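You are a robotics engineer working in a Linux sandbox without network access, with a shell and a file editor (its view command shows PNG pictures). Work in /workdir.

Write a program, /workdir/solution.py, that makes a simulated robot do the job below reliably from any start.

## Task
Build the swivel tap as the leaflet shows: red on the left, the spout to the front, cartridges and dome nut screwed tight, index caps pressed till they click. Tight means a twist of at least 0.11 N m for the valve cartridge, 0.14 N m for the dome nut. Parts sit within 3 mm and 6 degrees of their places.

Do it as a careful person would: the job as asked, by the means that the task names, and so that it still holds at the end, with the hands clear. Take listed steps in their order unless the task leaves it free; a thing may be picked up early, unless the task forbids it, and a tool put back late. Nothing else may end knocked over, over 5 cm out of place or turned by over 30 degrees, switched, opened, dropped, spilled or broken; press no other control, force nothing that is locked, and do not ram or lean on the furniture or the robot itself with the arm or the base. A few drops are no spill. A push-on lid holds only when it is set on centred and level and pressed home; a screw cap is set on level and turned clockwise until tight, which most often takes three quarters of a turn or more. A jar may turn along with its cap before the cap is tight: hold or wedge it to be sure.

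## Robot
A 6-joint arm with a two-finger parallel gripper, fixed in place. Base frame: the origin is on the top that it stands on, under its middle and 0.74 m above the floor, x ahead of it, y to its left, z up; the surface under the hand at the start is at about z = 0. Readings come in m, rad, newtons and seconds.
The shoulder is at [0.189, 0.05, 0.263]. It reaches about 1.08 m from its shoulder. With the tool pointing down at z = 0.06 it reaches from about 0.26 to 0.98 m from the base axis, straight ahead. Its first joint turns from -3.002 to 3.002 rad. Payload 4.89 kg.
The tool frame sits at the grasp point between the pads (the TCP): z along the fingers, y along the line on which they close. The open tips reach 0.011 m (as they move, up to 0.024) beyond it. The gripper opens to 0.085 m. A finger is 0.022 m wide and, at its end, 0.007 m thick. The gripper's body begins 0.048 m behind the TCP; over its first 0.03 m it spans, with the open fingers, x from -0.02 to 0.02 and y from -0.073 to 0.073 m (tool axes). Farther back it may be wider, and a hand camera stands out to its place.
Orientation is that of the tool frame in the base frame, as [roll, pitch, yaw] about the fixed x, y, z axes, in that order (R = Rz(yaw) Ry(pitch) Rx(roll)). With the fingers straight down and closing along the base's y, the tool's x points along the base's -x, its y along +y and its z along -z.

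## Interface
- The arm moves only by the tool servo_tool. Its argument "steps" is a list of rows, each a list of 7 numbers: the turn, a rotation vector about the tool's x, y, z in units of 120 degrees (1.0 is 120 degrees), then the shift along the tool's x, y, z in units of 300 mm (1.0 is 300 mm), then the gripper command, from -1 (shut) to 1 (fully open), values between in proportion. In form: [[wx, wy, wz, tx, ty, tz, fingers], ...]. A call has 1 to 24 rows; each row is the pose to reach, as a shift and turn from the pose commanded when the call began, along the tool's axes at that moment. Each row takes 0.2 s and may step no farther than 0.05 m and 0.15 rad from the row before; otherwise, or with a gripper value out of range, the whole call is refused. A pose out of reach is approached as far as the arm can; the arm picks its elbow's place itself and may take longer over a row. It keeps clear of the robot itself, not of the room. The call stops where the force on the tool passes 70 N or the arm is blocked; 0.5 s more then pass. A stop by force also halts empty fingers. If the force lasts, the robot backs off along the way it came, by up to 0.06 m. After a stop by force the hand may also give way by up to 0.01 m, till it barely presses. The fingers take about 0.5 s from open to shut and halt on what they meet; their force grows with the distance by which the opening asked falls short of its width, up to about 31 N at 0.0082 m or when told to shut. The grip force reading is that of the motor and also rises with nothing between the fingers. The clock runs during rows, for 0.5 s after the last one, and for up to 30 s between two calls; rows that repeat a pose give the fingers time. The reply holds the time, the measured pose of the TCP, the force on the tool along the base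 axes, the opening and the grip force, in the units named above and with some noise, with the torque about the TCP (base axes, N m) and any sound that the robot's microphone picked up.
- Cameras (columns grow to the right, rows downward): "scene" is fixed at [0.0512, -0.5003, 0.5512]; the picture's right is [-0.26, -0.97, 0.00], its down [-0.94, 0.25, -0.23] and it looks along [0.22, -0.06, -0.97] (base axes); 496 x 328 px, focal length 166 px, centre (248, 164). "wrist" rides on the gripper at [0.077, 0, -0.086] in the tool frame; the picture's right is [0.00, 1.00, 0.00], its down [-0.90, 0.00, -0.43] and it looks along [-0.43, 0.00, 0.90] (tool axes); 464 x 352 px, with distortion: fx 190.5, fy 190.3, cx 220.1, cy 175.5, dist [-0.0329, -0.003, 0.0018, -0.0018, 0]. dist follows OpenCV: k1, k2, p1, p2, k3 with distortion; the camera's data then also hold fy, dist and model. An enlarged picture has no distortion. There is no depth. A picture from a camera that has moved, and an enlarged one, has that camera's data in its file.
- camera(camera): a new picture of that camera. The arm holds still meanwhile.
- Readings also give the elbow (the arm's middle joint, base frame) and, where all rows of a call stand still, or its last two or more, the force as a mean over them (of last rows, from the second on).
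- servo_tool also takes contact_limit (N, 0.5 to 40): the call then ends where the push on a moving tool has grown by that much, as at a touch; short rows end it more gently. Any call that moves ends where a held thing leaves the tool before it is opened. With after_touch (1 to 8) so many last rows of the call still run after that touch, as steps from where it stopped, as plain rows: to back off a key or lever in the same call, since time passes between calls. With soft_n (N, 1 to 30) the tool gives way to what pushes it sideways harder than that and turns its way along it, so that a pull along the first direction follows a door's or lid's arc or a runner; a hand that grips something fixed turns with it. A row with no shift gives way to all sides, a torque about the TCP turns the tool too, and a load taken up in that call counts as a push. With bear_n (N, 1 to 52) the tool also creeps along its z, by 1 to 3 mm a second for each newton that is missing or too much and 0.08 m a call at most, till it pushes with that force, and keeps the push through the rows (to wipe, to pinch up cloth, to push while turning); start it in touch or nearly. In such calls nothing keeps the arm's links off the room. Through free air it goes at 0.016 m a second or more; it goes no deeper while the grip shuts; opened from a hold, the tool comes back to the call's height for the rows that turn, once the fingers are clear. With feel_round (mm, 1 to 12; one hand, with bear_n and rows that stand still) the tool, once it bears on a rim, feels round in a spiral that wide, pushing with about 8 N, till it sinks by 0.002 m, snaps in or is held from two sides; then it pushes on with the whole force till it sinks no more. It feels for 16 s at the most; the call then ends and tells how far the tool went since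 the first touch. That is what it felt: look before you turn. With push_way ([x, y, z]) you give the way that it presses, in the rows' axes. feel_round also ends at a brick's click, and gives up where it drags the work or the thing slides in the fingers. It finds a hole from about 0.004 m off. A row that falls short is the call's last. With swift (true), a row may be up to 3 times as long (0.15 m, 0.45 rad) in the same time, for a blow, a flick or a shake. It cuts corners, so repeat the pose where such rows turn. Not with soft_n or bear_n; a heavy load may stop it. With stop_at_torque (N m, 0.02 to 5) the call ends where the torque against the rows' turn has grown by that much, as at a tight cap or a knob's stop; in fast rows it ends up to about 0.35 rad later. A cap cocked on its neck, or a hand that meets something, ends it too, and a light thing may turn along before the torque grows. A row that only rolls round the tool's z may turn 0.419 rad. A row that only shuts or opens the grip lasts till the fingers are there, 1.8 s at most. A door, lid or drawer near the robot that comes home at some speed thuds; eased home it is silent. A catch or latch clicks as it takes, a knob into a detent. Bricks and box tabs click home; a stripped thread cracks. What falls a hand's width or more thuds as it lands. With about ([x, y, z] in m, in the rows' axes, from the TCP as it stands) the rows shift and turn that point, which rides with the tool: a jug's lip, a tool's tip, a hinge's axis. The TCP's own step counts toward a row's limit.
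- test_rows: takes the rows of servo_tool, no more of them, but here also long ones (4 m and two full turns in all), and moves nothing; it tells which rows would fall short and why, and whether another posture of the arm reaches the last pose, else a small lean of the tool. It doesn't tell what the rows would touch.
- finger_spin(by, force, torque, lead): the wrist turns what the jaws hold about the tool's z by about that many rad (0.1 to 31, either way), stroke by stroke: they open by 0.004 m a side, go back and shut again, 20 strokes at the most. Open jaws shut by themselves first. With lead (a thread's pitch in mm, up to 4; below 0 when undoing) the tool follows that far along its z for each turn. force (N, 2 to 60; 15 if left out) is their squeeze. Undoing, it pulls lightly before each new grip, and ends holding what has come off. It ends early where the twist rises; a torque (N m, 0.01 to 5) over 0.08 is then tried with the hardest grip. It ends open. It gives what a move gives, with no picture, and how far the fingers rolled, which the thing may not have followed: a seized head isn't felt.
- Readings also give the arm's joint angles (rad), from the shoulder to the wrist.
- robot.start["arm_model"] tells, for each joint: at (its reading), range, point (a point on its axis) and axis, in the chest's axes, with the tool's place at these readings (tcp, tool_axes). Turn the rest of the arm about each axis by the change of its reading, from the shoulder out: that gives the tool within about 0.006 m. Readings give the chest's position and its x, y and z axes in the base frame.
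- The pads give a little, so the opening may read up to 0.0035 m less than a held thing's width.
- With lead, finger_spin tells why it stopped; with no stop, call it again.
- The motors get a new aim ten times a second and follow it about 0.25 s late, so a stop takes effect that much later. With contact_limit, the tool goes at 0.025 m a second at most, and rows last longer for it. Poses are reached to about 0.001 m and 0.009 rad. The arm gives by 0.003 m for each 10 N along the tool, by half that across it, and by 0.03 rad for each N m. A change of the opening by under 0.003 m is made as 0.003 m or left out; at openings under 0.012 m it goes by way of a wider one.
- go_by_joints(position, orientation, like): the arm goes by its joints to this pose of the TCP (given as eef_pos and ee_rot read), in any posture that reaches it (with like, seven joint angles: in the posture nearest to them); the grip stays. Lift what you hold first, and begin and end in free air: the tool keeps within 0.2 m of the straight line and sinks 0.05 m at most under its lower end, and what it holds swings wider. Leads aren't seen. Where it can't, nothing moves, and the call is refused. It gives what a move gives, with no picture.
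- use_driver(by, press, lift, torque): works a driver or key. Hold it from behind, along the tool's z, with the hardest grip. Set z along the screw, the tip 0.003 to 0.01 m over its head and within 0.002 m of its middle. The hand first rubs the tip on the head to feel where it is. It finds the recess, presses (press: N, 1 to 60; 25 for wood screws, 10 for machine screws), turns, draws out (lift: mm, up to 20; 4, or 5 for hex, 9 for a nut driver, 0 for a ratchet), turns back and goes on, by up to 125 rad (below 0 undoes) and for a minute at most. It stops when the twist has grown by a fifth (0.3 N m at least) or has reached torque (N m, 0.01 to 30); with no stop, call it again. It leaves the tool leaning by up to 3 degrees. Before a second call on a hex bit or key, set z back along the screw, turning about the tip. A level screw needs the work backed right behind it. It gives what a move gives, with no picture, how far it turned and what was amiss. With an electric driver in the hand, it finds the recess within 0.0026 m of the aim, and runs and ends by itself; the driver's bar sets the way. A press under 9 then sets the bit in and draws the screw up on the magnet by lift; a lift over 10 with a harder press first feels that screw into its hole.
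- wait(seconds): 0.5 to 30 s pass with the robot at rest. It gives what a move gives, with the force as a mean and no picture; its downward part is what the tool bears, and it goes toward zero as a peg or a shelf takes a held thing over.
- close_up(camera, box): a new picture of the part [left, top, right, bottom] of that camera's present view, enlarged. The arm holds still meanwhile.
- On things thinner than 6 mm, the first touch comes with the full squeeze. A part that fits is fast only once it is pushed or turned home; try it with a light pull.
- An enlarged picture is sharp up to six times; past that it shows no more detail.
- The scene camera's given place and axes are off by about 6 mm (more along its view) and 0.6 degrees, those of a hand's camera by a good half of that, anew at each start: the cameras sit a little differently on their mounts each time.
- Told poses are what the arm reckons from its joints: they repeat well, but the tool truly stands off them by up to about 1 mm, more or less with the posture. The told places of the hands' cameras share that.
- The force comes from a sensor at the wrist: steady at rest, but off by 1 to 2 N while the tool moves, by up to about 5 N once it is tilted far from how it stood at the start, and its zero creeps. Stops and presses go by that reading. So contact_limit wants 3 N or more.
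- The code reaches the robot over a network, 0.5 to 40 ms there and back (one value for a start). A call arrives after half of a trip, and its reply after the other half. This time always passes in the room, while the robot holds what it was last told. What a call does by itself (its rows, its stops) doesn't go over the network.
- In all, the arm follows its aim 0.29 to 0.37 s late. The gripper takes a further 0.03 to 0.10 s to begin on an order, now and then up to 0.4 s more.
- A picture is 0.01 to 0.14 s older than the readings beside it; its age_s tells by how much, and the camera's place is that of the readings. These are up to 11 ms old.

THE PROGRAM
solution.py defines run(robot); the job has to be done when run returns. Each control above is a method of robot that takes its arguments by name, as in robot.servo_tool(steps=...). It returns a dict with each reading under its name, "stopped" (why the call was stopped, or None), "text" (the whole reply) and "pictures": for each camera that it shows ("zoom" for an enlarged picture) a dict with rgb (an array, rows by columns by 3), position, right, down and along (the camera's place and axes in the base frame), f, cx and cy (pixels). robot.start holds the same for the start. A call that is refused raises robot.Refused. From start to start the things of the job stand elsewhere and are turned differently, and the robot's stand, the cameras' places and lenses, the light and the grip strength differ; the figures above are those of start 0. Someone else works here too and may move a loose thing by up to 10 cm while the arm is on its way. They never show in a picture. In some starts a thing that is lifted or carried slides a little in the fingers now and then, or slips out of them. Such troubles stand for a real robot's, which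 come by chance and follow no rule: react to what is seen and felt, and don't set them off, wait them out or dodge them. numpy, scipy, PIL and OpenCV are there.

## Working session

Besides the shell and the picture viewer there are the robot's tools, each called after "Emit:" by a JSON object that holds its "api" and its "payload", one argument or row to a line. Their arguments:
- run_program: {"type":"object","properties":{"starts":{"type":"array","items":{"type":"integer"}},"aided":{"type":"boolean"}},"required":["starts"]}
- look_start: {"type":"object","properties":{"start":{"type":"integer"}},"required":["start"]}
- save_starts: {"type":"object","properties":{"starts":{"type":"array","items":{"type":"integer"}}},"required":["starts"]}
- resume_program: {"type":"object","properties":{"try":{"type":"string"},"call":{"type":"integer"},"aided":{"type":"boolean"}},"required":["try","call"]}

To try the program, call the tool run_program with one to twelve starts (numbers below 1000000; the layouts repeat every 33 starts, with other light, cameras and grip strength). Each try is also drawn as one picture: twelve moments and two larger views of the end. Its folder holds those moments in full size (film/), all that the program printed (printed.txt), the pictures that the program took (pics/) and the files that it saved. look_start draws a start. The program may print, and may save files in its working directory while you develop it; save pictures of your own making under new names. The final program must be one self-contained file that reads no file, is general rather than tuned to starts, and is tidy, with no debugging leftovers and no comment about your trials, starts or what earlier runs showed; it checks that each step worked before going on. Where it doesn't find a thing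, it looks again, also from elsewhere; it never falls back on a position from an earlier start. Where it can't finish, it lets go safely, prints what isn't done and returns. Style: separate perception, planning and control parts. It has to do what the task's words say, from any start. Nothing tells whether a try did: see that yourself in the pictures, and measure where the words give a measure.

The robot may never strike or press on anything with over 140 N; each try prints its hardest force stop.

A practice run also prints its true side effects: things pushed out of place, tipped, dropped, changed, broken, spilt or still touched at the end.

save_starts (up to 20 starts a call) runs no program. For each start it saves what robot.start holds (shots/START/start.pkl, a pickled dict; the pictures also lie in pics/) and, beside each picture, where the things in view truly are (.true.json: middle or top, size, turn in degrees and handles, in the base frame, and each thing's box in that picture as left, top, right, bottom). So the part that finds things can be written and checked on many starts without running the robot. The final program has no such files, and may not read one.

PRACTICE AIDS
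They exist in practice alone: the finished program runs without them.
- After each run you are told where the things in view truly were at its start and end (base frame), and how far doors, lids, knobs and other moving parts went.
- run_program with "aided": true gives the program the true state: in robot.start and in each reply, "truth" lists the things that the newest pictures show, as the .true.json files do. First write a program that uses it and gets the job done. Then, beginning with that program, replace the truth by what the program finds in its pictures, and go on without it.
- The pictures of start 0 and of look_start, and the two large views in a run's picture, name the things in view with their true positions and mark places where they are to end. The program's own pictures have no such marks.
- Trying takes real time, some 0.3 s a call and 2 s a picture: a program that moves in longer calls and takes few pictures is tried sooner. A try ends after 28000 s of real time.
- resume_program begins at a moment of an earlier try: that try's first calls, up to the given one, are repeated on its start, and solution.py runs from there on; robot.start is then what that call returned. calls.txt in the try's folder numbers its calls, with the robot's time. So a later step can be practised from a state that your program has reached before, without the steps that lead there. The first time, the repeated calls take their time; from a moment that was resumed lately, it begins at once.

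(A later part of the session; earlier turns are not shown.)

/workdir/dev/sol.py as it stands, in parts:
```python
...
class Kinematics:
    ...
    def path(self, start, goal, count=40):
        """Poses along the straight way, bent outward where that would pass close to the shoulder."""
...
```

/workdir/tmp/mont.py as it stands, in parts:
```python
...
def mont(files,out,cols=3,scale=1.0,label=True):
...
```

Emit:
{"api": "run_program", "payload": {
  "starts": [0,1,3,8,10,13,16,18,19,12],
  "aided": true
}}

```text
start 0: the program ran to its end; ended at 146 s after 222 calls; force stops 0; side effects: none; picture: runs/015_start0/film.png
truly, at the start (base frame, m): base ring middle [0.237, -0.647, 0.005], turned 29.0 degrees; valve shroud middle [0.479, -0.86, 0.015], turned -99.0 degrees; fluted handle middle [0.459, -0.671, 0.012], turned -44.0 degrees; base ring middle [0.389, -0.449, 0.005], turned 71.0 degrees; valve shroud middle [0.139, -0.383, 0.015], turned 55.0 degrees; fluted handle middle [0.329, -0.754, 0.012], turned -54.0 degrees; bearing ring middle [0.492, -0.775, 0.005], turned 110.0 degrees; swivel spout middle [-0.006, -0.365, 0.048], turned 149.0 degrees; valve cartridge middle [0.012, -0.481, 0.041], turned 129.0 degrees; index cap middle [0.205, -0.591, 0.006], turned 172.0 degrees; valve cartridge middle [0.046, -0.524, 0.041], turned 129.0 degrees; index cap middle [0.166, -0.617, 0.006], turned 118.0 degrees; dome nut middle [0.136, -0.289, 0.01], turned -78.0 degrees
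truly, at the end (base frame, m): base ring middle [0.237, -0.647, 0.005], turned 29.0 degrees; valve shroud middle [0.479, -0.86, 0.015], turned -99.0 degrees; fluted handle middle [0.459, -0.671, 0.012], turned -44.0 degrees; base ring middle [0.389, -0.449, 0.005], turned 71.0 degrees; valve shroud middle [0.139, -0.383, 0.015], turned 55.0 degrees; fluted handle middle [0.329, -0.754, 0.012], turned -54.0 degrees; bearing ring middle [0.492, -0.775, 0.005], turned 110.0 degrees; swivel spout middle [-0.006, -0.365, 0.048], turned 149.0 degrees; valve cartridge middle [0.012, -0.481, 0.041], turned 129.0 degrees; valve cartridge middle [0.046, -0.524, 0.041], turned 129.0 degrees; dome nut middle [0.136, -0.289, 0.01], turned -78.0 degrees; sealant cartridge middle [0.376, -1.18, 0.14], turned 139.0 degrees
2 -0.417  0.225] 0.128
refused 4 look valve cartridge [-0.029 -0.432  0.225] 0.164
refused 5 look valve cartridge [ 0.023 -0.418  0.225] 0.128
refused 6 look valve cartridge [-0.037 -0.44   0.225] 0.18
refused 7 look valve cartridge [-0.044 -0.449  0.225] 0.197
refused 8 look valve cartridge [-0.048 -0.459  0.225] 0.215
refused 9 look valve cartridge [-0.051 -0.47   0.225] 0.232
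refused 10 look valve cartridge [-0.052 -0.481  0.225] 0.25
refused 11 look valve cartridge [-0.051 -0.492  0.225] 0.266
refused 12 look valve cartridge [-0.048 -0.503  0.225] 0.282
refused 13 look valve cartridge [-0.044 -0.513  0.225] 0.295
refused 14 look valve cartridge [-0.037 -0.522  0.225] 0.307
refused 15 look valve cartridge [-0.029 -0.53   0.225] 0.309
refused 16 look valve cartridge [-0.02  -0.537  0.225] 0.302
refused 17 look valve cartridge [-0.01  -0.541  0.225] 0.297
refused 18 look valve cartridge [ 0.001 -0.544  0.225] 0.295
refused 0 hover valve cartridge [ 0.012 -0.481  0.19 ] 0.23
refused 0 look valve shroud [ 0.117 -0.323  0.199] 0.028
refused 1 look valve shroud [ 0.128 -0.32   0.199] 0.027
refused 2 look valve shroud [ 0.107 -0.327  0.199] 0.034
refused 3 look valve shroud [ 0.098 -0.334  0.199] 0.043
refused 4 look valve shroud [ 0.09  -0.342  0.199] 0.056
refused 5 look valve shroud [ 0.083 -0.351  0.199] 0.071
refused 6 look valve shroud [ 0.079 -0.361  0.199] 0.088
refused 7 look valve shroud [ 0.076 -0.372  0.199] 0.106
refused 8 look valve shroud [ 0.075 -0.383  0.199] 0.125
refused 9 look valve shroud [ 0.076 -0.394  0.199] 0.143
refused 10 look valve shroud [ 0.079 -0.405  0.199] 0.16
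refused 0 hover base ring [ 0.389 -0.449  0.19 ] 0.305
refused 1 hover base ring [ 0.389 -0.449  0.19 ] 0.305
refused 2 hover base ring [ 0.389 -0.449  0.19 ] 0.305
refused 3 hover base ring [ 0.389 -0.449  0.19 ] 0.305
refused 4 hover base ring [ 0.389 -0.449  0.19 ] 0.305
refused 0 hover base ring [ 0.237 -0.647  0.19 ] 0.227
refused 1 hover base ring [ 0.237 -0.647  0.19 ] 0.227
refused 2 hover base ring [ 0.237 -0.647  0.19 ] 0.227
refused 3 hover base ring [ 0.237 -0.647  0.19 ] 0.227
refused 4 hover base ring [ 0.237 -0.647  0.19 ] 0.227
refused 5 hover base ring [ 0.237 -0.647  0.19 ] 0.227
refused 6 hover base ring [ 0.237 -0.647  0.19 ] 0.227
refused 7 hover base ring [ 0.237 -0.647  0.19 ] 0.227
refused 8 hover base ring [ 0.237 -0.647  0.19 ] 0.227
refused 9 hover base ring [ 0.237 -0.647  0.19 ] 0.227
refused 0 hover valve shroud [ 0.479 -0.86   0.19 ] 0.004

start 1: the program ran to its end; ended at 133 s after 150 calls; force stops 0; side effects: none; picture: runs/015_start1/film.png
truly, at the start (base frame, m): base ring middle [0.366, 0.0, 0.005], turned 94.0 degrees; valve shroud middle [0.683, 0.019, 0.015], turned 44.0 degrees; fluted handle middle [0.651, -0.279, 0.012], turned -154.0 degrees; base ring middle [0.569, -0.311, 0.005], turned 130.0 degrees; valve shroud middle [0.481, -0.319, 0.015], turned -100.0 degrees; fluted handle middle [0.743, -0.289, 0.012], turned 139.0 degrees; bearing ring middle [0.775, 0.023, 0.005], turned -28.0 degrees; swivel spout middle [0.213, -0.238, 0.048], turned -155.0 degrees; valve cartridge middle [0.32, -0.287, 0.041], turned -175.0 degrees; index cap middle [0.55, -0.223, 0.006], turned -136.0 degrees; valve cartridge middle [0.375, -0.282, 0.041], turned -175.0 degrees; index cap middle [0.423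, -0.201, 0.006], turned 87.0 degrees; dome nut middle [0.355, -0.129, 0.01], turned -21.0 degrees
truly, at the end (base frame, m): base ring middle [0.366, 0.0, 0.005], turned 94.0 degrees; valve shroud middle [0.683, 0.019, 0.015], turned 44.0 degrees; fluted handle middle [0.651, -0.279, 0.012], turned -154.0 degrees; base ring middle [0.569, -0.311, 0.005], turned 130.0 degrees; valve shroud middle [0.481, -0.319, 0.015], turned -100.0 degrees; fluted handle middle [0.743, -0.289, 0.012], turned 139.0 degrees; bearing ring middle [0.775, 0.023, 0.005], turned -28.0 degrees; swivel spout middle [0.213, -0.238, 0.048], turned -155.0 degrees; valve cartridge middle [0.32, -0.287, 0.041], turned -175.0 degrees; valve cartridge middle [0.375, -0.282, 0.041], turned -175.0 degrees; index cap middle [0.423, -0.201, 0.006], turned 87.0 degrees; dome nut middle [0.355, -0.129, 0.01], turned -21.0 degrees
body [ 0.6   -0.116  0.   ] 0.8854036 1.0
30 [ 2.86 -0.9  -3.51] [ 3.7 -3.5  3. ] [ 600.37 -118.39    0.  ] 179.95 0.161
29 [ 2.99 -0.97 -3.49] [ 3.5 -3.9  2.4] [ 600.34 -118.41    0.  ] 179.98 0.177
['base ring', 'valve shroud', 'fluted handle', 'base ring', 'valve shroud', 'fluted handle', 'bearing ring', 'swivel spout', 'valve cartridge', 'index cap', 'valve cartridge', 'index cap', 'dome nut', 'leaflet', 'peg stand', 'sealant cartridge', 'masking tape roll']
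refused 0 hover dome nut [ 0.355 -0.129  0.19 ] 0.058
refused 1 hover dome nut [ 0.355 -0.129  0.19 ] 0.058
refused 2 hover dome nut [ 0.355 -0.129  0.19 ] 0.058
refused 3 hover dome nut [ 0.355 -0.129  0.19 ] 0.058
refused 4 hover dome nut [ 0.355 -0.129  0.19 ] 0.058
refused 5 hover dome nut [ 0.355 -0.129  0.19 ] 0.058
refused 6 hover dome nut [ 0.355 -0.129  0.19 ] 0.058
refused 7 hover dome nut [ 0.355 -0.129  0.19 ] 0.058
refused 0 hover index cap [ 0.55  -0.223  0.19 ] 0.286
refused 1 hover index cap [ 0.55  -0.223  0.19 ] 0.286
refused 2 hover index cap [ 0.55  -0.223  0.19 ] 0.286
refused 3 hover index cap [ 0.55  -0.223  0.19 ] 0.286
refused 4 hover index cap [ 0.55  -0.223  0.19 ] 0.286
refused 5 hover index cap [ 0.55  -0.223  0.19 ] 0.286
refused 6 hover index cap [ 0.55  -0.223  0.19 ] 0.286
refused 7 hover index cap [ 0.55  -0.223  0.19 ] 0.286
refused 0 hover base ring [ 0.569 -0.311  0.19 ] 0.299
refused 1 hover base ring [ 0.569 -0.311  0.19 ] 0.299
refused 2 hover base ring [ 0.569 -0.311  0.19 ] 0.299
refused 3 hover base ring [ 0.569 -0.311  0.19 ] 0.299
refused 4 hover base ring [ 0.569 -0.311  0.19 ] 0.299
refused 0 hover bearing ring [0.775 0.023 0.19 ] 0.183
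refused 1 hover bearing ring [0.775 0.023 0.19 ] 0.183
refused 2 hover bearing ring [0.775 0.023 0.19 ] 0.183
refused 3 hover bearing ring [0.775 0.023 0.19 ] 0.183
refused 4 hover bearing ring [0.775 0.023 0.19 ] 0.183
refused 5 hover bearing ring [0.775 0.023 0.19 ] 0.183
refused 6 hover bearing ring [0.775 0.023 0.19 ] 0.183
refused 7 hover bearing ring [0.775 0.023 0.19 ] 0.183
refused 8 hover bearing ring [0.775 0.023 0.19 ] 0.183
refused 9 hover bearing ring [0.775 0.023 0.19 ] 0.183

start 3: the program ran to its end; ended at 140 s after 156 calls; force stops 0; side effects: none; picture: runs/015_start3/film.png
truly, at the start (base frame, m): base ring middle [0.784, -0.261, 0.005], turned -61.0 degrees; valve shroud middle [0.365, -0.062, 0.015], turned -89.0 degrees; fluted handle middle [0.431, -0.346, 0.012], turned 59.0 degrees; base ring middle [0.604, -0.277, 0.005], turned -70.0 degrees; valve shroud middle [0.666, 0.044, 0.015], turned 166.0 degrees; fluted handle middle [0.537, -0.002, 0.012], turned 0.0 degrees; bearing ring middle [0.303, -0.225, 0.004], turned 38.0 degrees; swivel spout middle [1.014, -0.079, 0.047], turned 3.0 degrees; valve cartridge middle [0.935, 0.008, 0.041], turned -18.0 degrees; valve cartridge middle [0.882, 0.024, 0.041], turned -18.0 degrees; dome nut middle [0.789, -0.092, 0.01], turned 24.0 degrees
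truly, at the end (base frame, m): base ring middle [0.784, -0.261, 0.005], turned -61.0 degrees; valve shroud middle [0.365, -0.062, 0.015], turned -89.0 degrees; fluted handle middle [0.431, -0.346, 0.012], turned 59.0 degrees; base ring middle [0.604, -0.277, 0.005], turned -70.0 degrees; valve shroud middle [0.666, 0.044, 0.015], turned 166.0 degrees; fluted handle middle [0.537, -0.002, 0.012], turned 0.0 degrees; bearing ring middle [0.303, -0.225, 0.004], turned 38.0 degrees; swivel spout middle [1.014, -0.079, 0.047], turned 3.0 degrees; valve cartridge middle [0.935, 0.008, 0.041], turned -18.0 degrees; valve cartridge middle [0.882, 0.024, 0.041], turned -18.0 degrees; dome nut middle [0.789, -0.092, 0.01], turned 24.0 degrees
body [ 0.6   -0.132  0.   ] 0.89802086 1.0
19 [-0.76  0.07  2.37] [ 1.3 -3.7 -0.4] [ 599.76 -131.5     0.  ] -0.13 0.143
23 [-0.79  0.11  2.44] [ 1.2 -3.5 -0.2] [ 599.75 -131.44    0.  ] -0.12 0.187
['base ring', 'valve shroud', 'fluted handle', 'base ring', 'valve shroud', 'fluted handle', 'bearing ring', 'swivel spout', 'valve cartridge', 'valve cartridge', 'dome nut', 'leaflet', 'index cap', 'index cap', 'peg stand']
refused 0 hover valve cartridge [0.935 0.008 0.19 ] 0.026
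refused 1 hover valve cartridge [0.935 0.008 0.19 ] 0.026
refused 2 hover valve cartridge [0.935 0.008 0.19 ] 0.026
refused 3 hover valve cartridge [0.935 0.008 0.19 ] 0.026
refused 4 hover valve cartridge [0.935 0.008 0.19 ] 0.026
refused 0 hover valve cartridge [0.882 0.024 0.19 ] 0.078
refused 1 hover valve cartridge [0.882 0.024 0.19 ] 0.078
refused 2 hover valve cartridge [0.882 0.024 0.19 ] 0.078
refused 3 hover valve cartridge [0.882 0.024 0.19 ] 0.078
refused 4 hover valve cartridge [0.882 0.024 0.19 ] 0.078
refused 5 hover valve cartridge [0.882 0.024 0.19 ] 0.078
refused 6 hover valve cartridge [0.882 0.024 0.19 ] 0.078
refused 7 hover valve cartridge [0.882 0.024 0.19 ] 0.078
refused 8 hover valve cartridge [0.882 0.024 0.19 ] 0.078
refused 9 hover valve cartridge [0.882 0.024 0.19 ] 0.078
refused 10 hover valve cartridge [0.882 0.024 0.19 ] 0.078
refused 11 hover valve cartridge [0.882 0.024 0.19 ] 0.078
refused 0 hover index cap [ 0.696 -0.037  0.19 ] 0.26
refused 1 hover index cap [ 0.696 -0.037  0.19 ] 0.26
refused 2 hover index cap [ 0.696 -0.037  0.19 ] 0.26
refused 3 hover index cap [ 0.696 -0.037  0.19 ] 0.26
refused 0 hover valve shroud [0.666 0.044 0.19 ] 0.288
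refused 1 hover valve shroud [0.666 0.044 0.19 ] 0.288
refused 2 hover valve shroud [0.666 0.044 0.19 ] 0.288
refused 3 hover valve shroud [0.666 0.044 0.19 ] 0.288
refused 4 hover valve shroud [0.666 0.044 0.19 ] 0.288
refused 5 hover valve shroud [0.666 0.044 0.19 ] 0.288
refused 6 hover valve shroud [0.666 0.044 0.19 ] 0.288
refused 7 hover valve shroud [0.666 0.044 0.19 ] 0.288
refused 8 hover valve shroud [0.666 0.044 0.19 ] 0.288
refused 9 hover valve shroud [0.666 0.044 0.19 ] 0.288
refused 10 hover valve shroud [0.666 0.044 0.19 ] 0.288
refused 0 hover bearing ring [ 0.303 -0.225  0.19 ] 0.068
refused 1 hover bearing ring [ 0.303 -0.225  0.19 ] 0.068
refused 2 hover bearing ring [ 0.303 -0.225  0.19 ] 0.068
refused 3 hover bearing ring [ 0.303 -0.225  0.19 ] 0.068

start 8: the program ran to its end; ended at 144 s after 152 calls; force stops 0; side effects: none; picture: runs/015_start8/film.png
truly, at the start (base frame, m): base ring middle [0.97, -0.119, 0.005], turned -158.0 degrees; valve shroud middle [0.346, -0.001, 0.015], turned -112.0 degrees; fluted handle middle [0.583, 0.13, 0.012], turned 39.0 degrees; base ring middle [0.453, -0.169, 0.005], turned -151.0 degrees; valve shroud middle [0.45, 0.089, 0.015], turned 66.0 degrees; fluted handle middle [0.235, -0.136, 0.012], turned -158.0 degrees; bearing ring middle [0.55, 0.054, 0.005], turned -146.0 degrees; swivel spout middle [0.973, -0.037, 0.015], turned 39.0 degrees; valve cartridge middle [0.881, 0.043, 0.041], turned 2.0 degrees; index cap middle [0.603, -0.008, 0.006], turned 1.0 degrees; valve cartridge middle [0.826, 0.041, 0.041], turned 2.0 degrees; index cap middle [0.528, -0.006, 0.006], turned 19.0 degrees; dome nut middle [0.778, -0.096, 0.01], turned 53.0 degrees
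truly, at the end (base frame, m): base ring middle [0.97, -0.119, 0.005], turned -158.0 degrees; valve shroud middle [0.346, -0.001, 0.015], turned -112.0 degrees; fluted handle middle [0.583, 0.13, 0.012], turned 39.0 degrees; base ring middle [0.453, -0.169, 0.005], turned -151.0 degrees; valve shroud middle [0.45, 0.089, 0.015], turned 66.0 degrees; fluted handle middle [0.235, -0.136, 0.012], turned -158.0 degrees; bearing ring middle [0.55, 0.054, 0.005], turned -146.0 degrees; swivel spout middle [0.973, -0.037, 0.015], turned 39.0 degrees; valve cartridge middle [0.881, 0.043, 0.041], turned 2.0 degrees; index cap middle [0.603, -0.008, 0.006], turned 1.0 degrees; valve cartridge middle [0.826, 0.041, 0.041], turned 2.0 degrees; index cap middle [0.528, -0.006, 0.006], turned 19.0 degrees; dome nut middle [0.778, -0.096, 0.01], turned 53.0 degrees
body [ 0.548 -0.084  0.   ] 0.81385857 1.0
30 [ 2.83 -0.69 -6.97] [-4.6 -5.8 -2. ] [549.6  -81.83   0.  ] 0.03 0.207
30 [ 2.97 -0.53 -6.78] [-3.7 -6.3 -2.6] [549.6  -81.84   0.  ] 0.04 0.166
['base ring', 'valve shroud', 'fluted handle', 'base ring', 'valve shroud', 'fluted handle', 'bearing ring', 'swivel spout', 'valve cartridge', 'index cap', 'valve cartridge', 'index cap', 'dome nut', 'leaflet', 'peg stand', 'masking tape roll']
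refused 0 hover swivel spout [0.934 0.011 0.19 ] 0.027
refused 1 hover swivel spout [0.934 0.011 0.19 ] 0.027
refused 2 hover swivel spout [0.934 0.011 0.19 ] 0.027
refused 3 hover swivel spout [0.934 0.011 0.19 ] 0.027
refused 4 hover swivel spout [0.934 0.011 0.19 ] 0.027
refused 5 hover swivel spout [0.934 0.011 0.19 ] 0.027
refused 6 hover swivel spout [0.934 0.011 0.19 ] 0.027
refused 7 hover swivel spout [0.934 0.011 0.19 ] 0.027
refused 0 hover base ring [ 0.97  -0.119  0.19 ] 0.014
refused 1 hover base ring [ 0.97  -0.119  0.19 ] 0.024
refused 2 hover base ring [ 0.97  -0.119  0.19 ] 0.032
refused 3 hover base ring [ 0.97  -0.119  0.19 ] 0.039
refused 4 hover base ring [ 0.97  -0.119  0.19 ] 0.044
refused 0 hover valve cartridge [0.881 0.043 0.19 ] 0.078
refused 1 hover valve cartridge [0.881 0.043 0.19 ] 0.078
refused 2 hover valve cartridge [0.881 0.043 0.19 ] 0.078
refused 3 hover valve cartridge [0.881 0.043 0.19 ] 0.078
refused 4 hover valve cartridge [0.881 0.043 0.19 ] 0.078
refused 5 hover valve cartridge [0.881 0.043 0.19 ] 0.078
refused 6 hover valve cartridge [0.881 0.043 0.19 ] 0.078
refused 7 hover valve cartridge [0.881 0.043 0.19 ] 0.078
refused 8 hover valve cartridge [0.881 0.043 0.19 ] 0.078
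refused 9 hover valve cartridge [0.881 0.043 0.19 ] 0.078
refused 10 hover valve cartridge [0.881 0.043 0.19 ] 0.078
refused 11 hover valve cartridge [0.881 0.043 0.19 ] 0.078
refused 0 hover fluted handle [0.583 0.13  0.19 ] 0.287
refused 1 hover fluted handle [0.583 0.13  0.19 ] 0.287
refused 2 hover fluted handle [0.583 0.13  0.19 ] 0.287
refused 3 hover fluted handle [0.583 0.13  0.19 ] 0.287
refused 4 hover fluted handle [0.583 0.13  0.19 ] 0.287
refused 0 hover valve shroud [ 0.346 -0.001  0.19 ] 0.018

start 10: the program crashed; ended at 2 s after 32 calls; force stops 0; side effects: none; picture: runs/015_start10/film.png
truly, at the start (base frame, m): base ring middle [0.293, -0.952, 0.005], turned -110.0 degrees; valve shroud middle [0.016, -0.353, 0.015], turned -139.0 degrees; fluted handle middle [0.275, -0.273, 0.012], turned 15.0 degrees; base ring middle [0.406, -0.508, 0.005], turned -98.0 degrees; valve shroud middle [0.094, -0.525, 0.015], turned -122.0 degrees; fluted handle middle [0.196, -0.147, 0.012], turned 169.0 degrees; bearing ring middle [0.397, -0.353, 0.005], turned 74.0 degrees; swivel spout middle [0.353, -0.805, 0.048], turned -75.0 degrees; valve cartridge middle [0.421, -0.709, 0.041], turned -96.0 degrees; valve cartridge middle [0.426, -0.654, 0.041], turned -96.0 degrees; dome nut middle [0.254, -0.621, 0.01], turned -46.0 degrees
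truly, at the end (base frame, m): base ring middle [0.293, -0.952, 0.005], turned -110.0 degrees; valve shroud middle [0.016, -0.353, 0.015], turned -139.0 degrees; fluted handle middle [0.275, -0.273, 0.012], turned 15.0 degrees; base ring middle [0.406, -0.508, 0.005], turned -98.0 degrees; valve shroud middle [0.094, -0.525, 0.015], turned -122.0 degrees; fluted handle middle [0.196, -0.147, 0.012], turned 169.0 degrees; bearing ring middle [0.397, -0.353, 0.005], turned 74.0 degrees; swivel spout middle [0.353, -0.805, 0.048], turned -75.0 degrees; valve cartridge middle [0.421, -0.709, 0.041], turned -96.0 degrees; valve cartridge middle [0.426, -0.654, 0.041], turned -96.0 degrees; dome nut middle [0.254, -0.621, 0.01], turned -46.0 degrees
refused 0 body [ 0.273 -0.411  0.314] 0.202
refused 1 body [ 0.265 -0.403  0.314] 0.184
refused 2 body [ 0.28  -0.42   0.314] 0.219
refused 3 body [ 0.256 -0.396  0.314] 0.168
refused 4 body [ 0.284 -0.43   0.314] 0.237
refused 5 body [ 0.246 -0.392  0.314] 0.154
refused 6 body [ 0.287 -0.441  0.314] 0.254
refused 7 body [ 0.235 -0.389  0.314] 0.142
refused 8 body [ 0.288 -0.452  0.314] 0.27
refused 9 body [ 0.287 -0.463  0.314] 0.285
refused 10 body [ 0.284 -0.474  0.314] 0.284
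refused 11 body [ 0.28  -0.484  0.314] 0.274
refused 12 body [ 0.273 -0.493  0.314] 0.266
refused 13 body [ 0.265 -0.501  0.314] 0.26
refused 14 body [ 0.256 -0.508  0.314] 0.256
refused 15 body [ 0.246 -0.512  0.314] 0.255
refused 16 body [ 0.235 -0.515  0.314] 0.255
refused 17 body [ 0.224 -0.516  0.314] 0.258
refused 18 body [ 0.213 -0.515  0.314] 0.264
refused 19 body [ 0.202 -0.512  0.314] 0.271
refused 20 body [ 0.192 -0.508  0.314] 0.281
refused 21 body [ 0.183 -0.501  0.314] 0.285
refused 22 body [ 0.175 -0.493  0.314] 0.271
refused 23 body [ 0.168 -0.484  0.314] 0.254
refused 24 body [ 0.164 -0.474  0.314] 0.237
refused 25 body [ 0.245 -0.435  0.32 ] 0.218
refused 26 body [ 0.247 -0.439  0.32 ] 0.223
refused 27 body [ 0.161 -0.463  0.314] 0.22
refused 28 body [ 0.249 -0.443  0.32 ] 0.227
refused 29 body [ 0.241 -0.431  0.32 ] 0.213
NO POSE body
body [ 0.192 -0.54   0.   ] 0.31420308 0.0
Traceback (most recent call last):
  File "solution.py", line 785, in run
    p=body.to_base([x,-0.02,z]); arm.travel(kin.with_spin(p,-UP,spin)); V.append(cam.close(body.to_base([0,-0.02,0.06]),0.085))
                                 ~~~~~~~~~~^^^^^^^^^^^^^^^^^^^^^^^^^^^
  File "solution.py", line 682, in travel
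    raise Trouble(f'a free move ended early: {stopped}')
<run_path>.Trouble: a free move ended early: None

During handling of the above exception, another exception occurred:

Traceback (most recent call last):
  File "solution.py", line 812, in run
    out['pics']=robot.pics; pickle.dump(out,open('d.pkl','wb'))
                            ~~~~~~~~~~~^^^^^^^^^^^^^^^^^^^^^^^^
AttributeError: Can't get local object 'Rec.__getattr__.<locals>.g'

start 13: the program ran to its end; ended at 151 s after 137 calls; force stops 0; side effects: none; picture: runs/015_start13/film.png
truly, at the start (base frame, m): base ring middle [0.352, 0.111, 0.005], turned 8.0 degrees; valve shroud middle [0.726, -0.172, 0.015], turned -82.0 degrees; fluted handle middle [0.533, -0.256, 0.012], turned -88.0 degrees; base ring middle [0.656, 0.083, 0.005], turned -102.0 degrees; valve shroud middle [0.382, -0.153, 0.015], turned -23.0 degrees; fluted handle middle [0.386, -0.236, 0.012], turned -120.0 degrees; bearing ring middle [0.816, -0.055, 0.005], turned 128.0 degrees; swivel spout middle [0.185, -0.157, 0.032], turned -13.0 degrees; valve cartridge middle [0.22, -0.214, 0.041], turned 163.0 degrees; index cap middle [0.579, -0.172, 0.006], turned 179.0 degrees; valve cartridge middle [0.272, -0.23, 0.041], turned 163.0 degrees; index cap middle [0.535, -0.198, 0.006], turned 149.0 degrees; dome nut middle [0.391, 0.006, 0.01], turned 163.0 degrees
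truly, at the end (base frame, m): base ring middle [0.352, 0.111, 0.005], turned 8.0 degrees; valve shroud middle [0.726, -0.172, 0.015], turned -82.0 degrees; fluted handle middle [0.533, -0.256, 0.012], turned -88.0 degrees; base ring middle [0.656, 0.083, 0.005], turned -102.0 degrees; valve shroud middle [0.382, -0.153, 0.015], turned -23.0 degrees; fluted handle middle [0.386, -0.236, 0.012], turned -120.0 degrees; bearing ring middle [0.816, -0.055, 0.005], turned 128.0 degrees; index cap middle [0.579, -0.172, 0.006], turned 179.0 degrees; index cap middle [0.535, -0.198, 0.006], turned 149.0 degrees; dome nut middle [0.391, 0.006, 0.01], turned 163.0 degrees
body [ 0.552 -0.06   0.   ] 0.9406706 1.0
22 [-4.88 -4.46  3.18] [-0.7 -1.6  3.3] [550.06 -68.33   0.  ] -179.87 0.278
30 [-4.57 -4.25  3.42] [ 0.2 -3.2  3.6] [550.13 -68.36   0.  ] -179.88 0.176
['base ring', 'valve shroud', 'fluted handle', 'base ring', 'valve shroud', 'fluted handle', 'bearing ring', 'swivel spout', 'valve cartridge', 'index cap', 'valve cartridge', 'index cap', 'dome nut', 'leaflet', 'peg stand', 'sealant cartridge', 'masking tape roll']
refused 0 hover dome nut [0.391 0.006 0.19 ] 0.068
refused 1 hover dome nut [0.391 0.006 0.19 ] 0.068
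refused 2 hover dome nut [0.391 0.006 0.19 ] 0.068
refused 0 hover valve shroud [ 0.726 -0.172  0.19 ] 0.21
refused 1 hover valve shroud [ 0.726 -0.172  0.19 ] 0.21
refused 0 hover bearing ring [ 0.816 -0.055  0.19 ] 0.141
refused 1 hover bearing ring [ 0.816 -0.055  0.19 ] 0.141
refused 2 hover bearing ring [ 0.816 -0.055  0.19 ] 0.141
refused 3 hover bearing ring [ 0.816 -0.055  0.19 ] 0.141
refused 4 hover bearing ring [ 0.816 -0.055  0.19 ] 0.141
refused 5 hover bearing ring [ 0.816 -0.055  0.19 ] 0.141
refused 6 hover bearing ring [ 0.816 -0.055  0.19 ] 0.141
refused 7 hover bearing ring [ 0.816 -0.055  0.19 ] 0.141
refused 8 hover bearing ring [ 0.816 -0.055  0.19 ] 0.141
refused 9 hover bearing ring [ 0.816 -0.055  0.19 ] 0.141

start 16: the program ran to its end; ended at 127 s after 155 calls; force stops 0; side effects: none; picture: runs/015_start16/film.png
truly, at the start (base frame, m): base ring middle [0.401, -0.175, 0.005], turned -47.0 degrees; valve shroud middle [0.695, -0.121, 0.015], turned -149.0 degrees; fluted handle middle [0.884, -0.347, 0.012], turned 158.0 degrees; base ring middle [0.73, -0.374, 0.005], turned -55.0 degrees; valve shroud middle [0.533, -0.398, 0.015], turned -99.0 degrees; fluted handle middle [0.6, -0.111, 0.012], turned 11.0 degrees; bearing ring middle [0.796, -0.124, 0.005], turned 56.0 degrees; swivel spout middle [0.199, -0.253, 0.048], turned 166.0 degrees; valve cartridge middle [0.251, -0.358, 0.041], turned 146.0 degrees; index cap middle [0.649, -0.35, 0.006], turned 66.0 degrees; valve cartridge middle [0.296, -0.389, 0.041], turned 146.0 degrees; index cap middle [0.482, -0.343, 0.006], turned 106.0 degrees; dome nut middle [0.433, -0.3, 0.01], turned -162.0 degrees
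truly, at the end (base frame, m): base ring middle [0.401, -0.175, 0.005], turned -47.0 degrees; valve shroud middle [0.695, -0.121, 0.015], turned -149.0 degrees; fluted handle middle [0.884, -0.347, 0.012], turned 158.0 degrees; base ring middle [0.73, -0.374, 0.005], turned -55.0 degrees; valve shroud middle [0.533, -0.398, 0.015], turned -99.0 degrees; fluted handle middle [0.6, -0.111, 0.012], turned 11.0 degrees; bearing ring middle [0.796, -0.124, 0.005], turned 56.0 degrees; swivel spout middle [0.199, -0.253, 0.048], turned 166.0 degrees; valve cartridge middle [0.251, -0.358, 0.041], turned 146.0 degrees; index cap middle [0.649, -0.35, 0.006], turned 66.0 degrees; valve cartridge middle [0.296, -0.389, 0.041], turned 146.0 degrees; index cap middle [0.482, -0.343, 0.006], turned 106.0 degrees; dome nut middle [0.433, -0.3, 0.01], turned -162.0 degrees; sealant cartridge middle [1.1, -0.618, 0.14], turned -176.0 degrees; leaflet middle [0.535, -0.599, 0.133], turned 178.0 degrees
body [ 0.604 -0.216  0.   ] 0.93343914 1.0
29 [3.13 0.62 1.33] [2.1 2.3 0.1] [ 599.88 -217.94    0.  ] 179.94 0.202
30 [ 3.11 -0.16  1.32] [ 0.5  2.5 -3.1] [ 599.94 -218.07    0.  ] -179.9 0.171
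['base ring', 'valve shroud', 'fluted handle', 'base ring', 'valve shroud', 'fluted handle', 'bearing ring', 'swivel spout', 'valve cartridge', 'index cap', 'valve cartridge', 'index cap', 'dome nut', 'leaflet', 'peg stand', 'sealant cartridge']
refused 0 hover valve cartridge [ 0.296 -0.389  0.19 ] 0.2
refused 0 hover fluted handle [ 0.6   -0.111  0.19 ] 0.3
refused 1 hover fluted handle [ 0.6   -0.111  0.19 ] 0.3
refused 2 hover fluted handle [ 0.6   -0.111  0.19 ] 0.3
refused 3 hover fluted handle [ 0.6   -0.111  0.19 ] 0.3
refused 4 hover fluted handle [ 0.6   -0.111  0.19 ] 0.3
refused 5 hover fluted handle [ 0.6   -0.111  0.19 ] 0.3
refused 6 hover fluted handle [ 0.6   -0.111  0.19 ] 0.3
refused 7 hover fluted handle [ 0.6   -0.111  0.19 ] 0.3
refused 8 hover fluted handle [ 0.6   -0.111  0.19 ] 0.3
refused 9 hover fluted handle [ 0.6   -0.111  0.19 ] 0.3
refused 0 hover index cap [ 0.649 -0.35   0.19 ] 0.213
refused 1 hover index cap [ 0.649 -0.35   0.19 ] 0.213
refused 2 hover index cap [ 0.649 -0.35   0.19 ] 0.213
refused 3 hover index cap [ 0.649 -0.35   0.19 ] 0.213
refused 4 hover index cap [ 0.649 -0.35   0.19 ] 0.213
refused 5 hover index cap [ 0.649 -0.35   0.19 ] 0.213
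refused 6 hover index cap [ 0.649 -0.35   0.19 ] 0.213
refused 7 hover index cap [ 0.649 -0.35   0.19 ] 0.213
refused 8 hover index cap [ 0.649 -0.35   0.19 ] 0.213
refused 9 hover index cap [ 0.649 -0.35   0.19 ] 0.213
refused 10 hover index cap [ 0.649 -0.35   0.19 ] 0.213
refused 11 hover index cap [ 0.649 -0.35   0.19 ] 0.213
refused 12 hover index cap [ 0.649 -0.35   0.19 ] 0.213
refused 13 hover index cap [ 0.649 -0.35   0.19 ] 0.213
refused 14 hover index cap [ 0.649 -0.35   0.19 ] 0.213
refused 0 hover bearing ring [ 0.796 -0.124  0.19 ] 0.153
refused 1 hover bearing ring [ 0.796 -0.124  0.19 ] 0.153
refused 0 hover fluted handle [ 0.884 -0.347  0.19 ] 0.007
refused 1 hover fluted handle [ 0.884 -0.347  0.19 ] 0.007
refused 2 hover fluted handle [ 0.884 -0.347  0.19 ] 0.007
refused 3 hover fluted handle [ 0.884 -0.347  0.19 ] 0.007
refused 4 hover fluted handle [ 0.884 -0.347  0.19 ] 0.007
refused 5 hover fluted handle [ 0.884 -0.347  0.19 ] 0.007
refused 6 hover fluted handle [ 0.884 -0.347  0.19 ] 0.007
refused 7 hover fluted handle [ 0.884 -0.347  0.19 ] 0.007

start 18: the program ran to its end; ended at 136 s after 138 calls; force stops 0; side effects: none; picture: runs/015_start18/film.png
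truly, at the start (base frame, m): base ring middle [0.398, -0.222, 0.005], turned -100.0 degrees; valve shroud middle [0.794, -0.39, 0.015], turned 106.0 degrees; fluted handle middle [0.669, -0.325, 0.012], turned -108.0 degrees; base ring middle [0.784, -0.193, 0.005], turned 1.0 degrees; valve shroud middle [0.221, -0.097, 0.015], turned 119.0 degrees; fluted handle middle [0.964, -0.309, 0.012], turned 144.0 degrees; bearing ring middle [0.871, -0.209, 0.005], turned -35.0 degrees; swivel spout middle [0.274, -0.315, 0.048], turned -144.0 degrees; valve cartridge middle [0.388, -0.343, 0.041], turned -164.0 degrees; valve cartridge middle [0.441, -0.328, 0.041], turned -164.0 degrees; dome nut middle [0.293, -0.154, 0.01], turned 166.0 degrees; masking tape roll middle [0.08, -0.558, 0.012], turned -180.0 degrees; peg stand middle [0.369, -0.349, 0.027], turned -164.0 degrees
truly, at the end (base frame, m): base ring middle [0.398, -0.222, 0.005], turned -100.0 degrees; valve shroud middle [0.794, -0.39, 0.015], turned 106.0 degrees; fluted handle middle [0.669, -0.325, 0.012], turned -108.0 degrees; base ring middle [0.784, -0.193, 0.005], turned 1.0 degrees; valve shroud middle [0.221, -0.097, 0.015], turned 119.0 degrees; fluted handle middle [0.964, -0.309, 0.012], turned 144.0 degrees; bearing ring middle [0.871, -0.209, 0.005], turned -35.0 degrees; swivel spout middle [0.274, -0.315, 0.048], turned -144.0 degrees; valve cartridge middle [0.388, -0.343, 0.041], turned -164.0 degrees; valve cartridge middle [0.441, -0.328, 0.041], turned -164.0 degrees; dome nut middle [0.293, -0.154, 0.01], turned 166.0 degrees; sealant cartridge middle [1.1, -0.568, 0.14], turned -176.0 degrees; leaflet middle [0.624, -0.541, 0.133], turned 180.0 degrees
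body [ 0.592 -0.164  0.   ] 0.9240637 0.9935057
18 [-1.73 -6.97  3.82] [3.1 3.5 1.7] [ 600.77 -167.18    0.  ] -179.92 0.215
28 [-2.53 -6.26  3.92] [5.5 6.3 2.9] [ 600.73 -167.21    0.  ] -179.98 0.198
['base ring', 'valve shroud', 'fluted handle', 'base ring', 'valve shroud', 'fluted handle', 'bearing ring', 'swivel spout', 'valve cartridge', 'valve cartridge', 'dome nut', 'masking tape roll', 'peg stand', 'index cap', 'index cap', 'leaflet', 'sealant cartridge']
refused 0 hover index cap [ 0.562 -0.296  0.19 ] 0.312
refused 0 hover index cap [ 0.576 -0.253  0.19 ] 0.32
refused 1 hover index cap [ 0.576 -0.253  0.19 ] 0.32
refused 2 hover index cap [ 0.576 -0.253  0.19 ] 0.32
refused 3 hover index cap [ 0.576 -0.253  0.19 ] 0.32
refused 4 hover index cap [ 0.576 -0.253  0.19 ] 0.32
refused 5 hover index cap [ 0.576 -0.253  0.19 ] 0.32
refused 6 hover index cap [ 0.576 -0.253  0.19 ] 0.32
refused 7 hover index cap [ 0.576 -0.253  0.19 ] 0.32
refused 0 hover fluted handle [ 0.669 -0.325  0.19 ] 0.208
refused 1 hover fluted handle [ 0.669 -0.325  0.19 ] 0.208
refused 2 hover fluted handle [ 0.669 -0.325  0.19 ] 0.208
refused 3 hover fluted handle [ 0.669 -0.325  0.19 ] 0.208
refused 4 hover fluted handle [ 0.669 -0.325  0.19 ] 0.208
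refused 5 hover fluted handle [ 0.669 -0.325  0.19 ] 0.208
refused 6 hover fluted handle [ 0.669 -0.325  0.19 ] 0.208
refused 7 hover fluted handle [ 0.669 -0.325  0.19 ] 0.208
refused 0 hover bearing ring [ 0.871 -0.209  0.19 ] 0.063
refused 1 hover bearing ring [ 0.871 -0.209  0.19 ] 0.063

start 19: the program ran to its end; ended at 141 s after 158 calls; force stops 0; side effects: none; picture: runs/015_start19/film.png
truly, at the start (base frame, m): base ring middle [0.812, -0.298, 0.005], turned -88.0 degrees; valve shroud middle [0.4, -0.026, 0.015], turned -16.0 degrees; fluted handle middle [0.474, -0.221, 0.012], turned 177.0 degrees; base ring middle [0.582, 0.027, 0.005], turned 74.0 degrees; valve shroud middle [0.683, 0.042, 0.015], turned 98.0 degrees; fluted handle middle [0.65, -0.256, 0.012], turned -86.0 degrees; bearing ring middle [0.358, -0.102, 0.005], turned 98.0 degrees; swivel spout middle [0.952, -0.006, 0.025], turned 98.0 degrees; index cap middle [0.636, -0.036, 0.006], turned 121.0 degrees; valve cartridge middle [0.829, 0.054, 0.041], turned 8.0 degrees; index cap middle [0.748, 0.01, 0.006], turned 27.0 degrees; dome nut middle [0.935, -0.133, 0.01], turned 139.0 degrees
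truly, at the end (base frame, m): base ring middle [0.812, -0.298, 0.005], turned -88.0 degrees; valve shroud middle [0.4, -0.026, 0.015], turned -16.0 degrees; fluted handle middle [0.474, -0.221, 0.012], turned 177.0 degrees; base ring middle [0.582, 0.027, 0.005], turned 74.0 degrees; valve shroud middle [0.683, 0.042, 0.015], turned 98.0 degrees; fluted handle middle [0.65, -0.256, 0.012], turned -86.0 degrees; bearing ring middle [0.358, -0.102, 0.005], turned 98.0 degrees; swivel spout middle [0.952, -0.006, 0.025], turned 98.0 degrees; index cap middle [0.636, -0.036, 0.006], turned 121.0 degrees; valve cartridge middle [0.829, 0.054, 0.041], turned 8.0 degrees; dome nut middle [0.935, -0.133, 0.01], turned 139.0 degrees
0.09 0.244
30 [-0.62 -2.16 -5.66] [ 1.5  1.2 -5.6] [ 600.04 -130.84    0.  ] 0.14 0.202
['base ring', 'valve shroud', 'fluted handle', 'base ring', 'valve shroud', 'fluted handle', 'bearing ring', 'swivel spout', 'index cap', 'valve cartridge', 'index cap', 'dome nut', 'leaflet', 'peg stand', 'valve cartridge']
refused 0 hover dome nut [ 0.935 -0.133  0.19 ] 0.015
refused 1 hover dome nut [ 0.935 -0.133  0.19 ] 0.015
refused 2 hover dome nut [ 0.935 -0.133  0.19 ] 0.015
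refused 3 hover dome nut [ 0.935 -0.133  0.19 ] 0.015
refused 0 hover valve cartridge [0.883 0.061 0.19 ] 0.074
refused 1 hover valve cartridge [0.883 0.061 0.19 ] 0.074
refused 2 hover valve cartridge [0.883 0.061 0.19 ] 0.074
refused 3 hover valve cartridge [0.883 0.061 0.19 ] 0.074
refused 4 hover valve cartridge [0.883 0.061 0.19 ] 0.074
refused 5 hover valve cartridge [0.883 0.061 0.19 ] 0.074
refused 6 hover valve cartridge [0.883 0.061 0.19 ] 0.074
refused 7 hover valve cartridge [0.883 0.061 0.19 ] 0.074
refused 8 hover valve cartridge [0.883 0.061 0.19 ] 0.074
refused 9 hover valve cartridge [0.883 0.061 0.19 ] 0.074
refused 10 hover valve cartridge [0.883 0.061 0.19 ] 0.074
refused 11 hover valve cartridge [0.883 0.061 0.19 ] 0.074
refused 12 hover valve cartridge [0.883 0.061 0.19 ] 0.074
refused 0 hover valve shroud [0.683 0.042 0.19 ] 0.271
refused 1 hover valve shroud [0.683 0.042 0.19 ] 0.271
refused 2 hover valve shroud [0.683 0.042 0.19 ] 0.271
refused 3 hover valve shroud [0.683 0.042 0.19 ] 0.271
refused 0 hover fluted handle [ 0.65  -0.256  0.19 ] 0.253
refused 1 hover fluted handle [ 0.65  -0.256  0.19 ] 0.253
refused 2 hover fluted handle [ 0.65  -0.256  0.19 ] 0.253
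refused 3 hover fluted handle [ 0.65  -0.256  0.19 ] 0.253
refused 4 hover fluted handle [ 0.65  -0.256  0.19 ] 0.253
refused 5 hover fluted handle [ 0.65  -0.256  0.19 ] 0.253
refused 6 hover fluted handle [ 0.65  -0.256  0.19 ] 0.253
refused 7 hover fluted handle [ 0.65  -0.256  0.19 ] 0.253
refused 8 hover fluted handle [ 0.65  -0.256  0.19 ] 0.253
refused 0 hover valve shroud [ 0.4   -0.026  0.19 ] 0.08
refused 0 hover bearing ring [ 0.358 -0.102  0.19 ] 0.051
refused 1 hover bearing ring [ 0.358 -0.102  0.19 ] 0.051
refused 2 hover bearing ring [ 0.358 -0.102  0.19 ] 0.051
refused 3 hover bearing ring [ 0.358 -0.102  0.19 ] 0.051
refused 4 hover bearing ring [ 0.358 -0.102  0.19 ] 0.051
refused 5 hover bearing ring [ 0.358 -0.102  0.19 ] 0.051
refused 6 hover bearing ring [ 0.358 -0.102  0.19 ] 0.051

start 12: the program ran to its end; ended at 139 s after 141 calls; force stops 0; side effects: none; picture: runs/015_start12/film.png
truly, at the start (base frame, m): base ring middle [0.417, -0.117, 0.005], turned -117.0 degrees; valve shroud middle [0.596, -0.031, 0.015], turned -20.0 degrees; fluted handle middle [0.777, -0.375, 0.012], turned 135.0 degrees; base ring middle [0.844, -0.172, 0.005], turned -105.0 degrees; valve shroud middle [0.515, -0.427, 0.015], turned -125.0 degrees; fluted handle middle [0.369, -0.237, 0.012], turned -90.0 degrees; bearing ring middle [0.719, -0.224, 0.005], turned -164.0 degrees; swivel spout middle [0.157, -0.369, 0.048], turned -155.0 degrees; valve cartridge middle [0.263, -0.418, 0.041], turned -175.0 degrees; index cap middle [0.549, -0.345, 0.006], turned -99.0 degrees; valve cartridge middle [0.318, -0.413, 0.041], turned -175.0 degrees; index cap middle [0.395, -0.322, 0.006], turned 163.0 degrees; dome nut middle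 [0.281, -0.256, 0.01], turned 137.0 degrees; leaflet middle [0.55, -0.596, 0.133], turned -180.0 degrees; peg stand middle [0.243, -0.42, 0.027], turned -175.0 degrees
truly, at the end (base frame, m): base ring middle [0.417, -0.117, 0.005], turned -117.0 degrees; valve shroud middle [0.596, -0.031, 0.015], turned -20.0 degrees; fluted handle middle [0.777, -0.375, 0.012], turned 135.0 degrees; base ring middle [0.844, -0.172, 0.005], turned -105.0 degrees; valve shroud middle [0.515, -0.427, 0.015], turned -125.0 degrees; fluted handle middle [0.369, -0.237, 0.012], turned -90.0 degrees; bearing ring middle [0.719, -0.224, 0.005], turned -164.0 degrees; swivel spout middle [0.157, -0.369, 0.048], turned -155.0 degrees; valve cartridge middle [0.263, -0.418, 0.041], turned -175.0 degrees; index cap middle [0.549, -0.345, 0.006], turned -99.0 degrees; valve cartridge middle [0.318, -0.413, 0.041], turned -175.0 degrees; index cap middle [0.395, -0.322, 0.006], turned 163.0 degrees; dome nut middle [0.281, -0.256, 0.01], turned 137.0 degrees
body [ 0.552 -0.216  0.   ] 0.81377834 1.0
28 [ 1.55 -2.47 -0.73] [-0.8  0.5 -3. ] [ 550.2  -217.96    0.  ] -179.96 0.16
29 [ 1.68 -2.58 -0.81] [-1.2  0.1 -3.3] [ 550.17 -218.      0.  ] -179.97 0.159
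['base ring', 'valve shroud', 'fluted handle', 'base ring', 'valve shroud', 'fluted handle', 'bearing ring', 'swivel spout', 'valve cartridge', 'index cap', 'valve cartridge', 'index cap', 'dome nut', 'leaflet', 'peg stand', 'sealant cartridge']
refused 0 hover dome nut [ 0.281 -0.256  0.19 ] 0.076
refused 1 hover dome nut [ 0.281 -0.256  0.19 ] 0.076
refused 2 hover dome nut [ 0.281 -0.256  0.19 ] 0.076
refused 3 hover dome nut [ 0.281 -0.256  0.19 ] 0.076
refused 4 hover dome nut [ 0.281 -0.256  0.19 ] 0.076
refused 5 hover dome nut [ 0.281 -0.256  0.19 ] 0.076
refused 0 hover valve cartridge [ 0.318 -0.413  0.19 ] 0.233
refused 1 hover valve cartridge [ 0.318 -0.413  0.19 ] 0.233
refused 2 hover valve cartridge [ 0.318 -0.413  0.19 ] 0.233
refused 3 hover valve cartridge [ 0.318 -0.413  0.19 ] 0.233
refused 4 hover valve cartridge [ 0.318 -0.413  0.19 ] 0.233
refused 0 hover base ring [ 0.417 -0.117  0.19 ] 0.116
refused 0 hover base ring [ 0.844 -0.172  0.19 ] 0.097
refused 1 hover base ring [ 0.844 -0.172  0.19 ] 0.097
refused 2 hover base ring [ 0.844 -0.172  0.19 ] 0.097
refused 3 hover base ring [ 0.844 -0.172  0.19 ] 0.097
refused 4 hover base ring [ 0.844 -0.172  0.19 ] 0.097
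refused 5 hover base ring [ 0.844 -0.172  0.19 ] 0.097
refused 6 hover base ring [ 0.844 -0.172  0.19 ] 0.097
refused 7 hover base ring [ 0.844 -0.172  0.19 ] 0.097
refused 8 hover base ring [ 0.844 -0.172  0.19 ] 0.097
```

```bash
cd /workdir; head -c 1500 runs/015_start10/calls.txt; echo; python3 - <<'E'
import sys,pickle,json; sys.path[:0]=['/workdir/dev','/workdir/tmp']
from sol import *; from mont import mont
for s in range(20):
    d=pickle.load(open(f'shots/{s}/start.pkl','rb'))
    T={}
    for c in ['scene','wrist']:
        for t in json.load(open(f'shots/{s}/pics/000_{c}.true.json'))['things']: T[t['name']]=t
    t=T['swivel spout']
    print(s,d['joint angles'],t['centre'],t['size'],t['tilt'],t['foot_top_z'])
ims=[]
for s in (8,13,19,3):
    D=pickle.load(open(f'runs/015_start{s}/d.pkl','rb'))
    for p in D['pics']:
        if 'spout' in p['tag']: ims.append(p['rgb'][:,:,::-1].copy())
mont(ims,'tmp/a.png',4)
E
```

```text
1 0.2 s test_rows
2 0.2 s test_rows
3 0.2 s test_rows
4 0.2 s test_rows
5 0.2 s test_rows
6 0.2 s test_rows
7 0.3 s test_rows
8 0.3 s test_rows
9 0.3 s test_rows
10 0.3 s test_rows
11 0.3 s test_rows
12 0.3 s test_rows
13 0.3 s test_rows
14 0.3 s test_rows
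15 0.4 s test_rows
16 0.4 s test_rows
17 0.4 s test_rows
18 0.4 s test_rows
19 0.4 s test_rows
20 0.4 s test_rows
21 0.4 s test_rows
22 0.5 s test_rows
23 0.5 s test_rows
24 0.5 s test_rows
25 0.5 s test_rows
26 0.5 s test_rows
27 0.5 s test_rows
28 0.5 s test_rows
29 0.6 s test_rows
30 0.6 s test_rows
31 0.6 s close_up
32 1.5 s servo_tool

0 [-1.201, -0.293, 0.0, 1.944, 1.653, 1.573, -1.203] [-0.006, -0.365, 0.048] [0.036, 0.159, 0.061] 1 [0.015, 0.08]
1 [-0.461, -0.187, 0.0, 1.89, 1.705, 1.573, -0.463] [0.213, -0.238, 0.048] [0.036, 0.159, 0.061] 1 [0.015, 0.08]
2 [-0.73, -0.049, 0.0, 1.888, 1.841, 1.571, -0.73] [0.944, -0.021, 0.047] [0.036, 0.159, 0.061] 1 [0.015, 0.08]
3 [-1.356, -0.218, 0.0, 1.873, 1.655, 1.571, -1.354] [1.014, -0.079, 0.047] [0.036, 0.159, 0.061] 1 [0.015, 0.08]
4 [-0.506, -0.04, 0.0, 1.724, 1.686, 1.571, -0.506] [0.205, -0.287, 0.048] [0.036, 0.159, 0.061] 1 [0.015, 0.08]
5 [0.606, -0.206, 0.0, 2.046, 1.84, 1.571, 0.606] [0.364, 0.155, 0.048] [0.036, 0.159, 0.061] 1 [0.015, 0.08]
6 [-0.599, -0.03, 0.0, 1.963, 1.934, 1.571, -0.599] [0.354, -0.085, 0.048] [0.036, 0.159, 0.061] 1 [0.015, 0.08]
7 [0.063, 0.208, 0.0, 1.686, 1.895, 1.571, 0.063] [0.196, -0.265, 0.048] [0.036, 0.159, 0.061] 1 [0.015, 0.08]
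8 [-0.74, -0.131, 0.0, 1.979, 1.847, 1.571, -0.738] [0.973, -0.037, 0.015] [0.036, 0.159, 0.061] 92 [-0.009, 0.038]
9 [-0.567, 0.143, 0.0, 1.73, 1.873, 1.571, -0.565] [0.23, -0.192, 0.048] [0.036, 0.159, 0.061] 1 [0.015, 0.08]
10 [-2.068, 0.752, 0.0, 0.764, 1.517, 1.571, -2.068] [0.353, -0.805, 0.048] [0.036, 0.159, 0.061] 1 [0.015, 0.08]
11 [-1.201, 0.272, 0.0, 1.607, 1.88, 1.571, -1.201] [0.208, -0.312, 0.048] [0.036, 0.159, 0.061] 1 [0.015, 0.08]
12 [-1.026, 0.134, 0.0, 1.801, 1.937, 1.571, -1.025] [0.157, -0.369, 0.048] [0.036, 0.159, 0.061] 1 [0.015, 0.08]
13 [0.546, -0.068, 0.0, 1.768, 1.7, 1.571, 0.545] [0.185, -0.157, 0.032] [0.036, 0.159, 0.061] 1 [0.0, 0.064]
14 [-0.773, 0.127, 0.0, 1.656, 1.784, 1.573, -0.775] [0.151, -0.376, 0.032] [0.036, 0.159, 0.061] 1 [0.0, 0.064]
15 [-0.733, 0.134, 0.0, 1.787, 1.923, 1.569, -0.733] [0.046, -0.316, 0.048] [0.036, 0.159, 0.061] 1 [0.015, 0.08]
16 [-0.833, -0.298, 0.0, 1.962, 1.662, 1.573, -0.831] [0.199, -0.253, 0.048] [0.036, 0.159, 0.061] 1 [0.015, 0.08]
17 [-0.696, 0.117, 0.0, 1.806, 1.925, 1.571, -0.696] [0.212, -0.28, 0.048] [0.036, 0.159, 0.061] 1 [0.015, 0.08]
18 [-1.433, 0.211, 0.0, 1.471, 1.681, 1.571, -1.433] [0.274, -0.315, 0.048] [0.036, 0.159, 0.061] 1 [0.015, 0.08]
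19 [-1.107, 0.148, 0.0, 1.644, 1.792, 1.567, -1.105] [0.952, -0.006, 0.025] [0.036, 0.159, 0.061] 8 [-0.017, 0.066]
```

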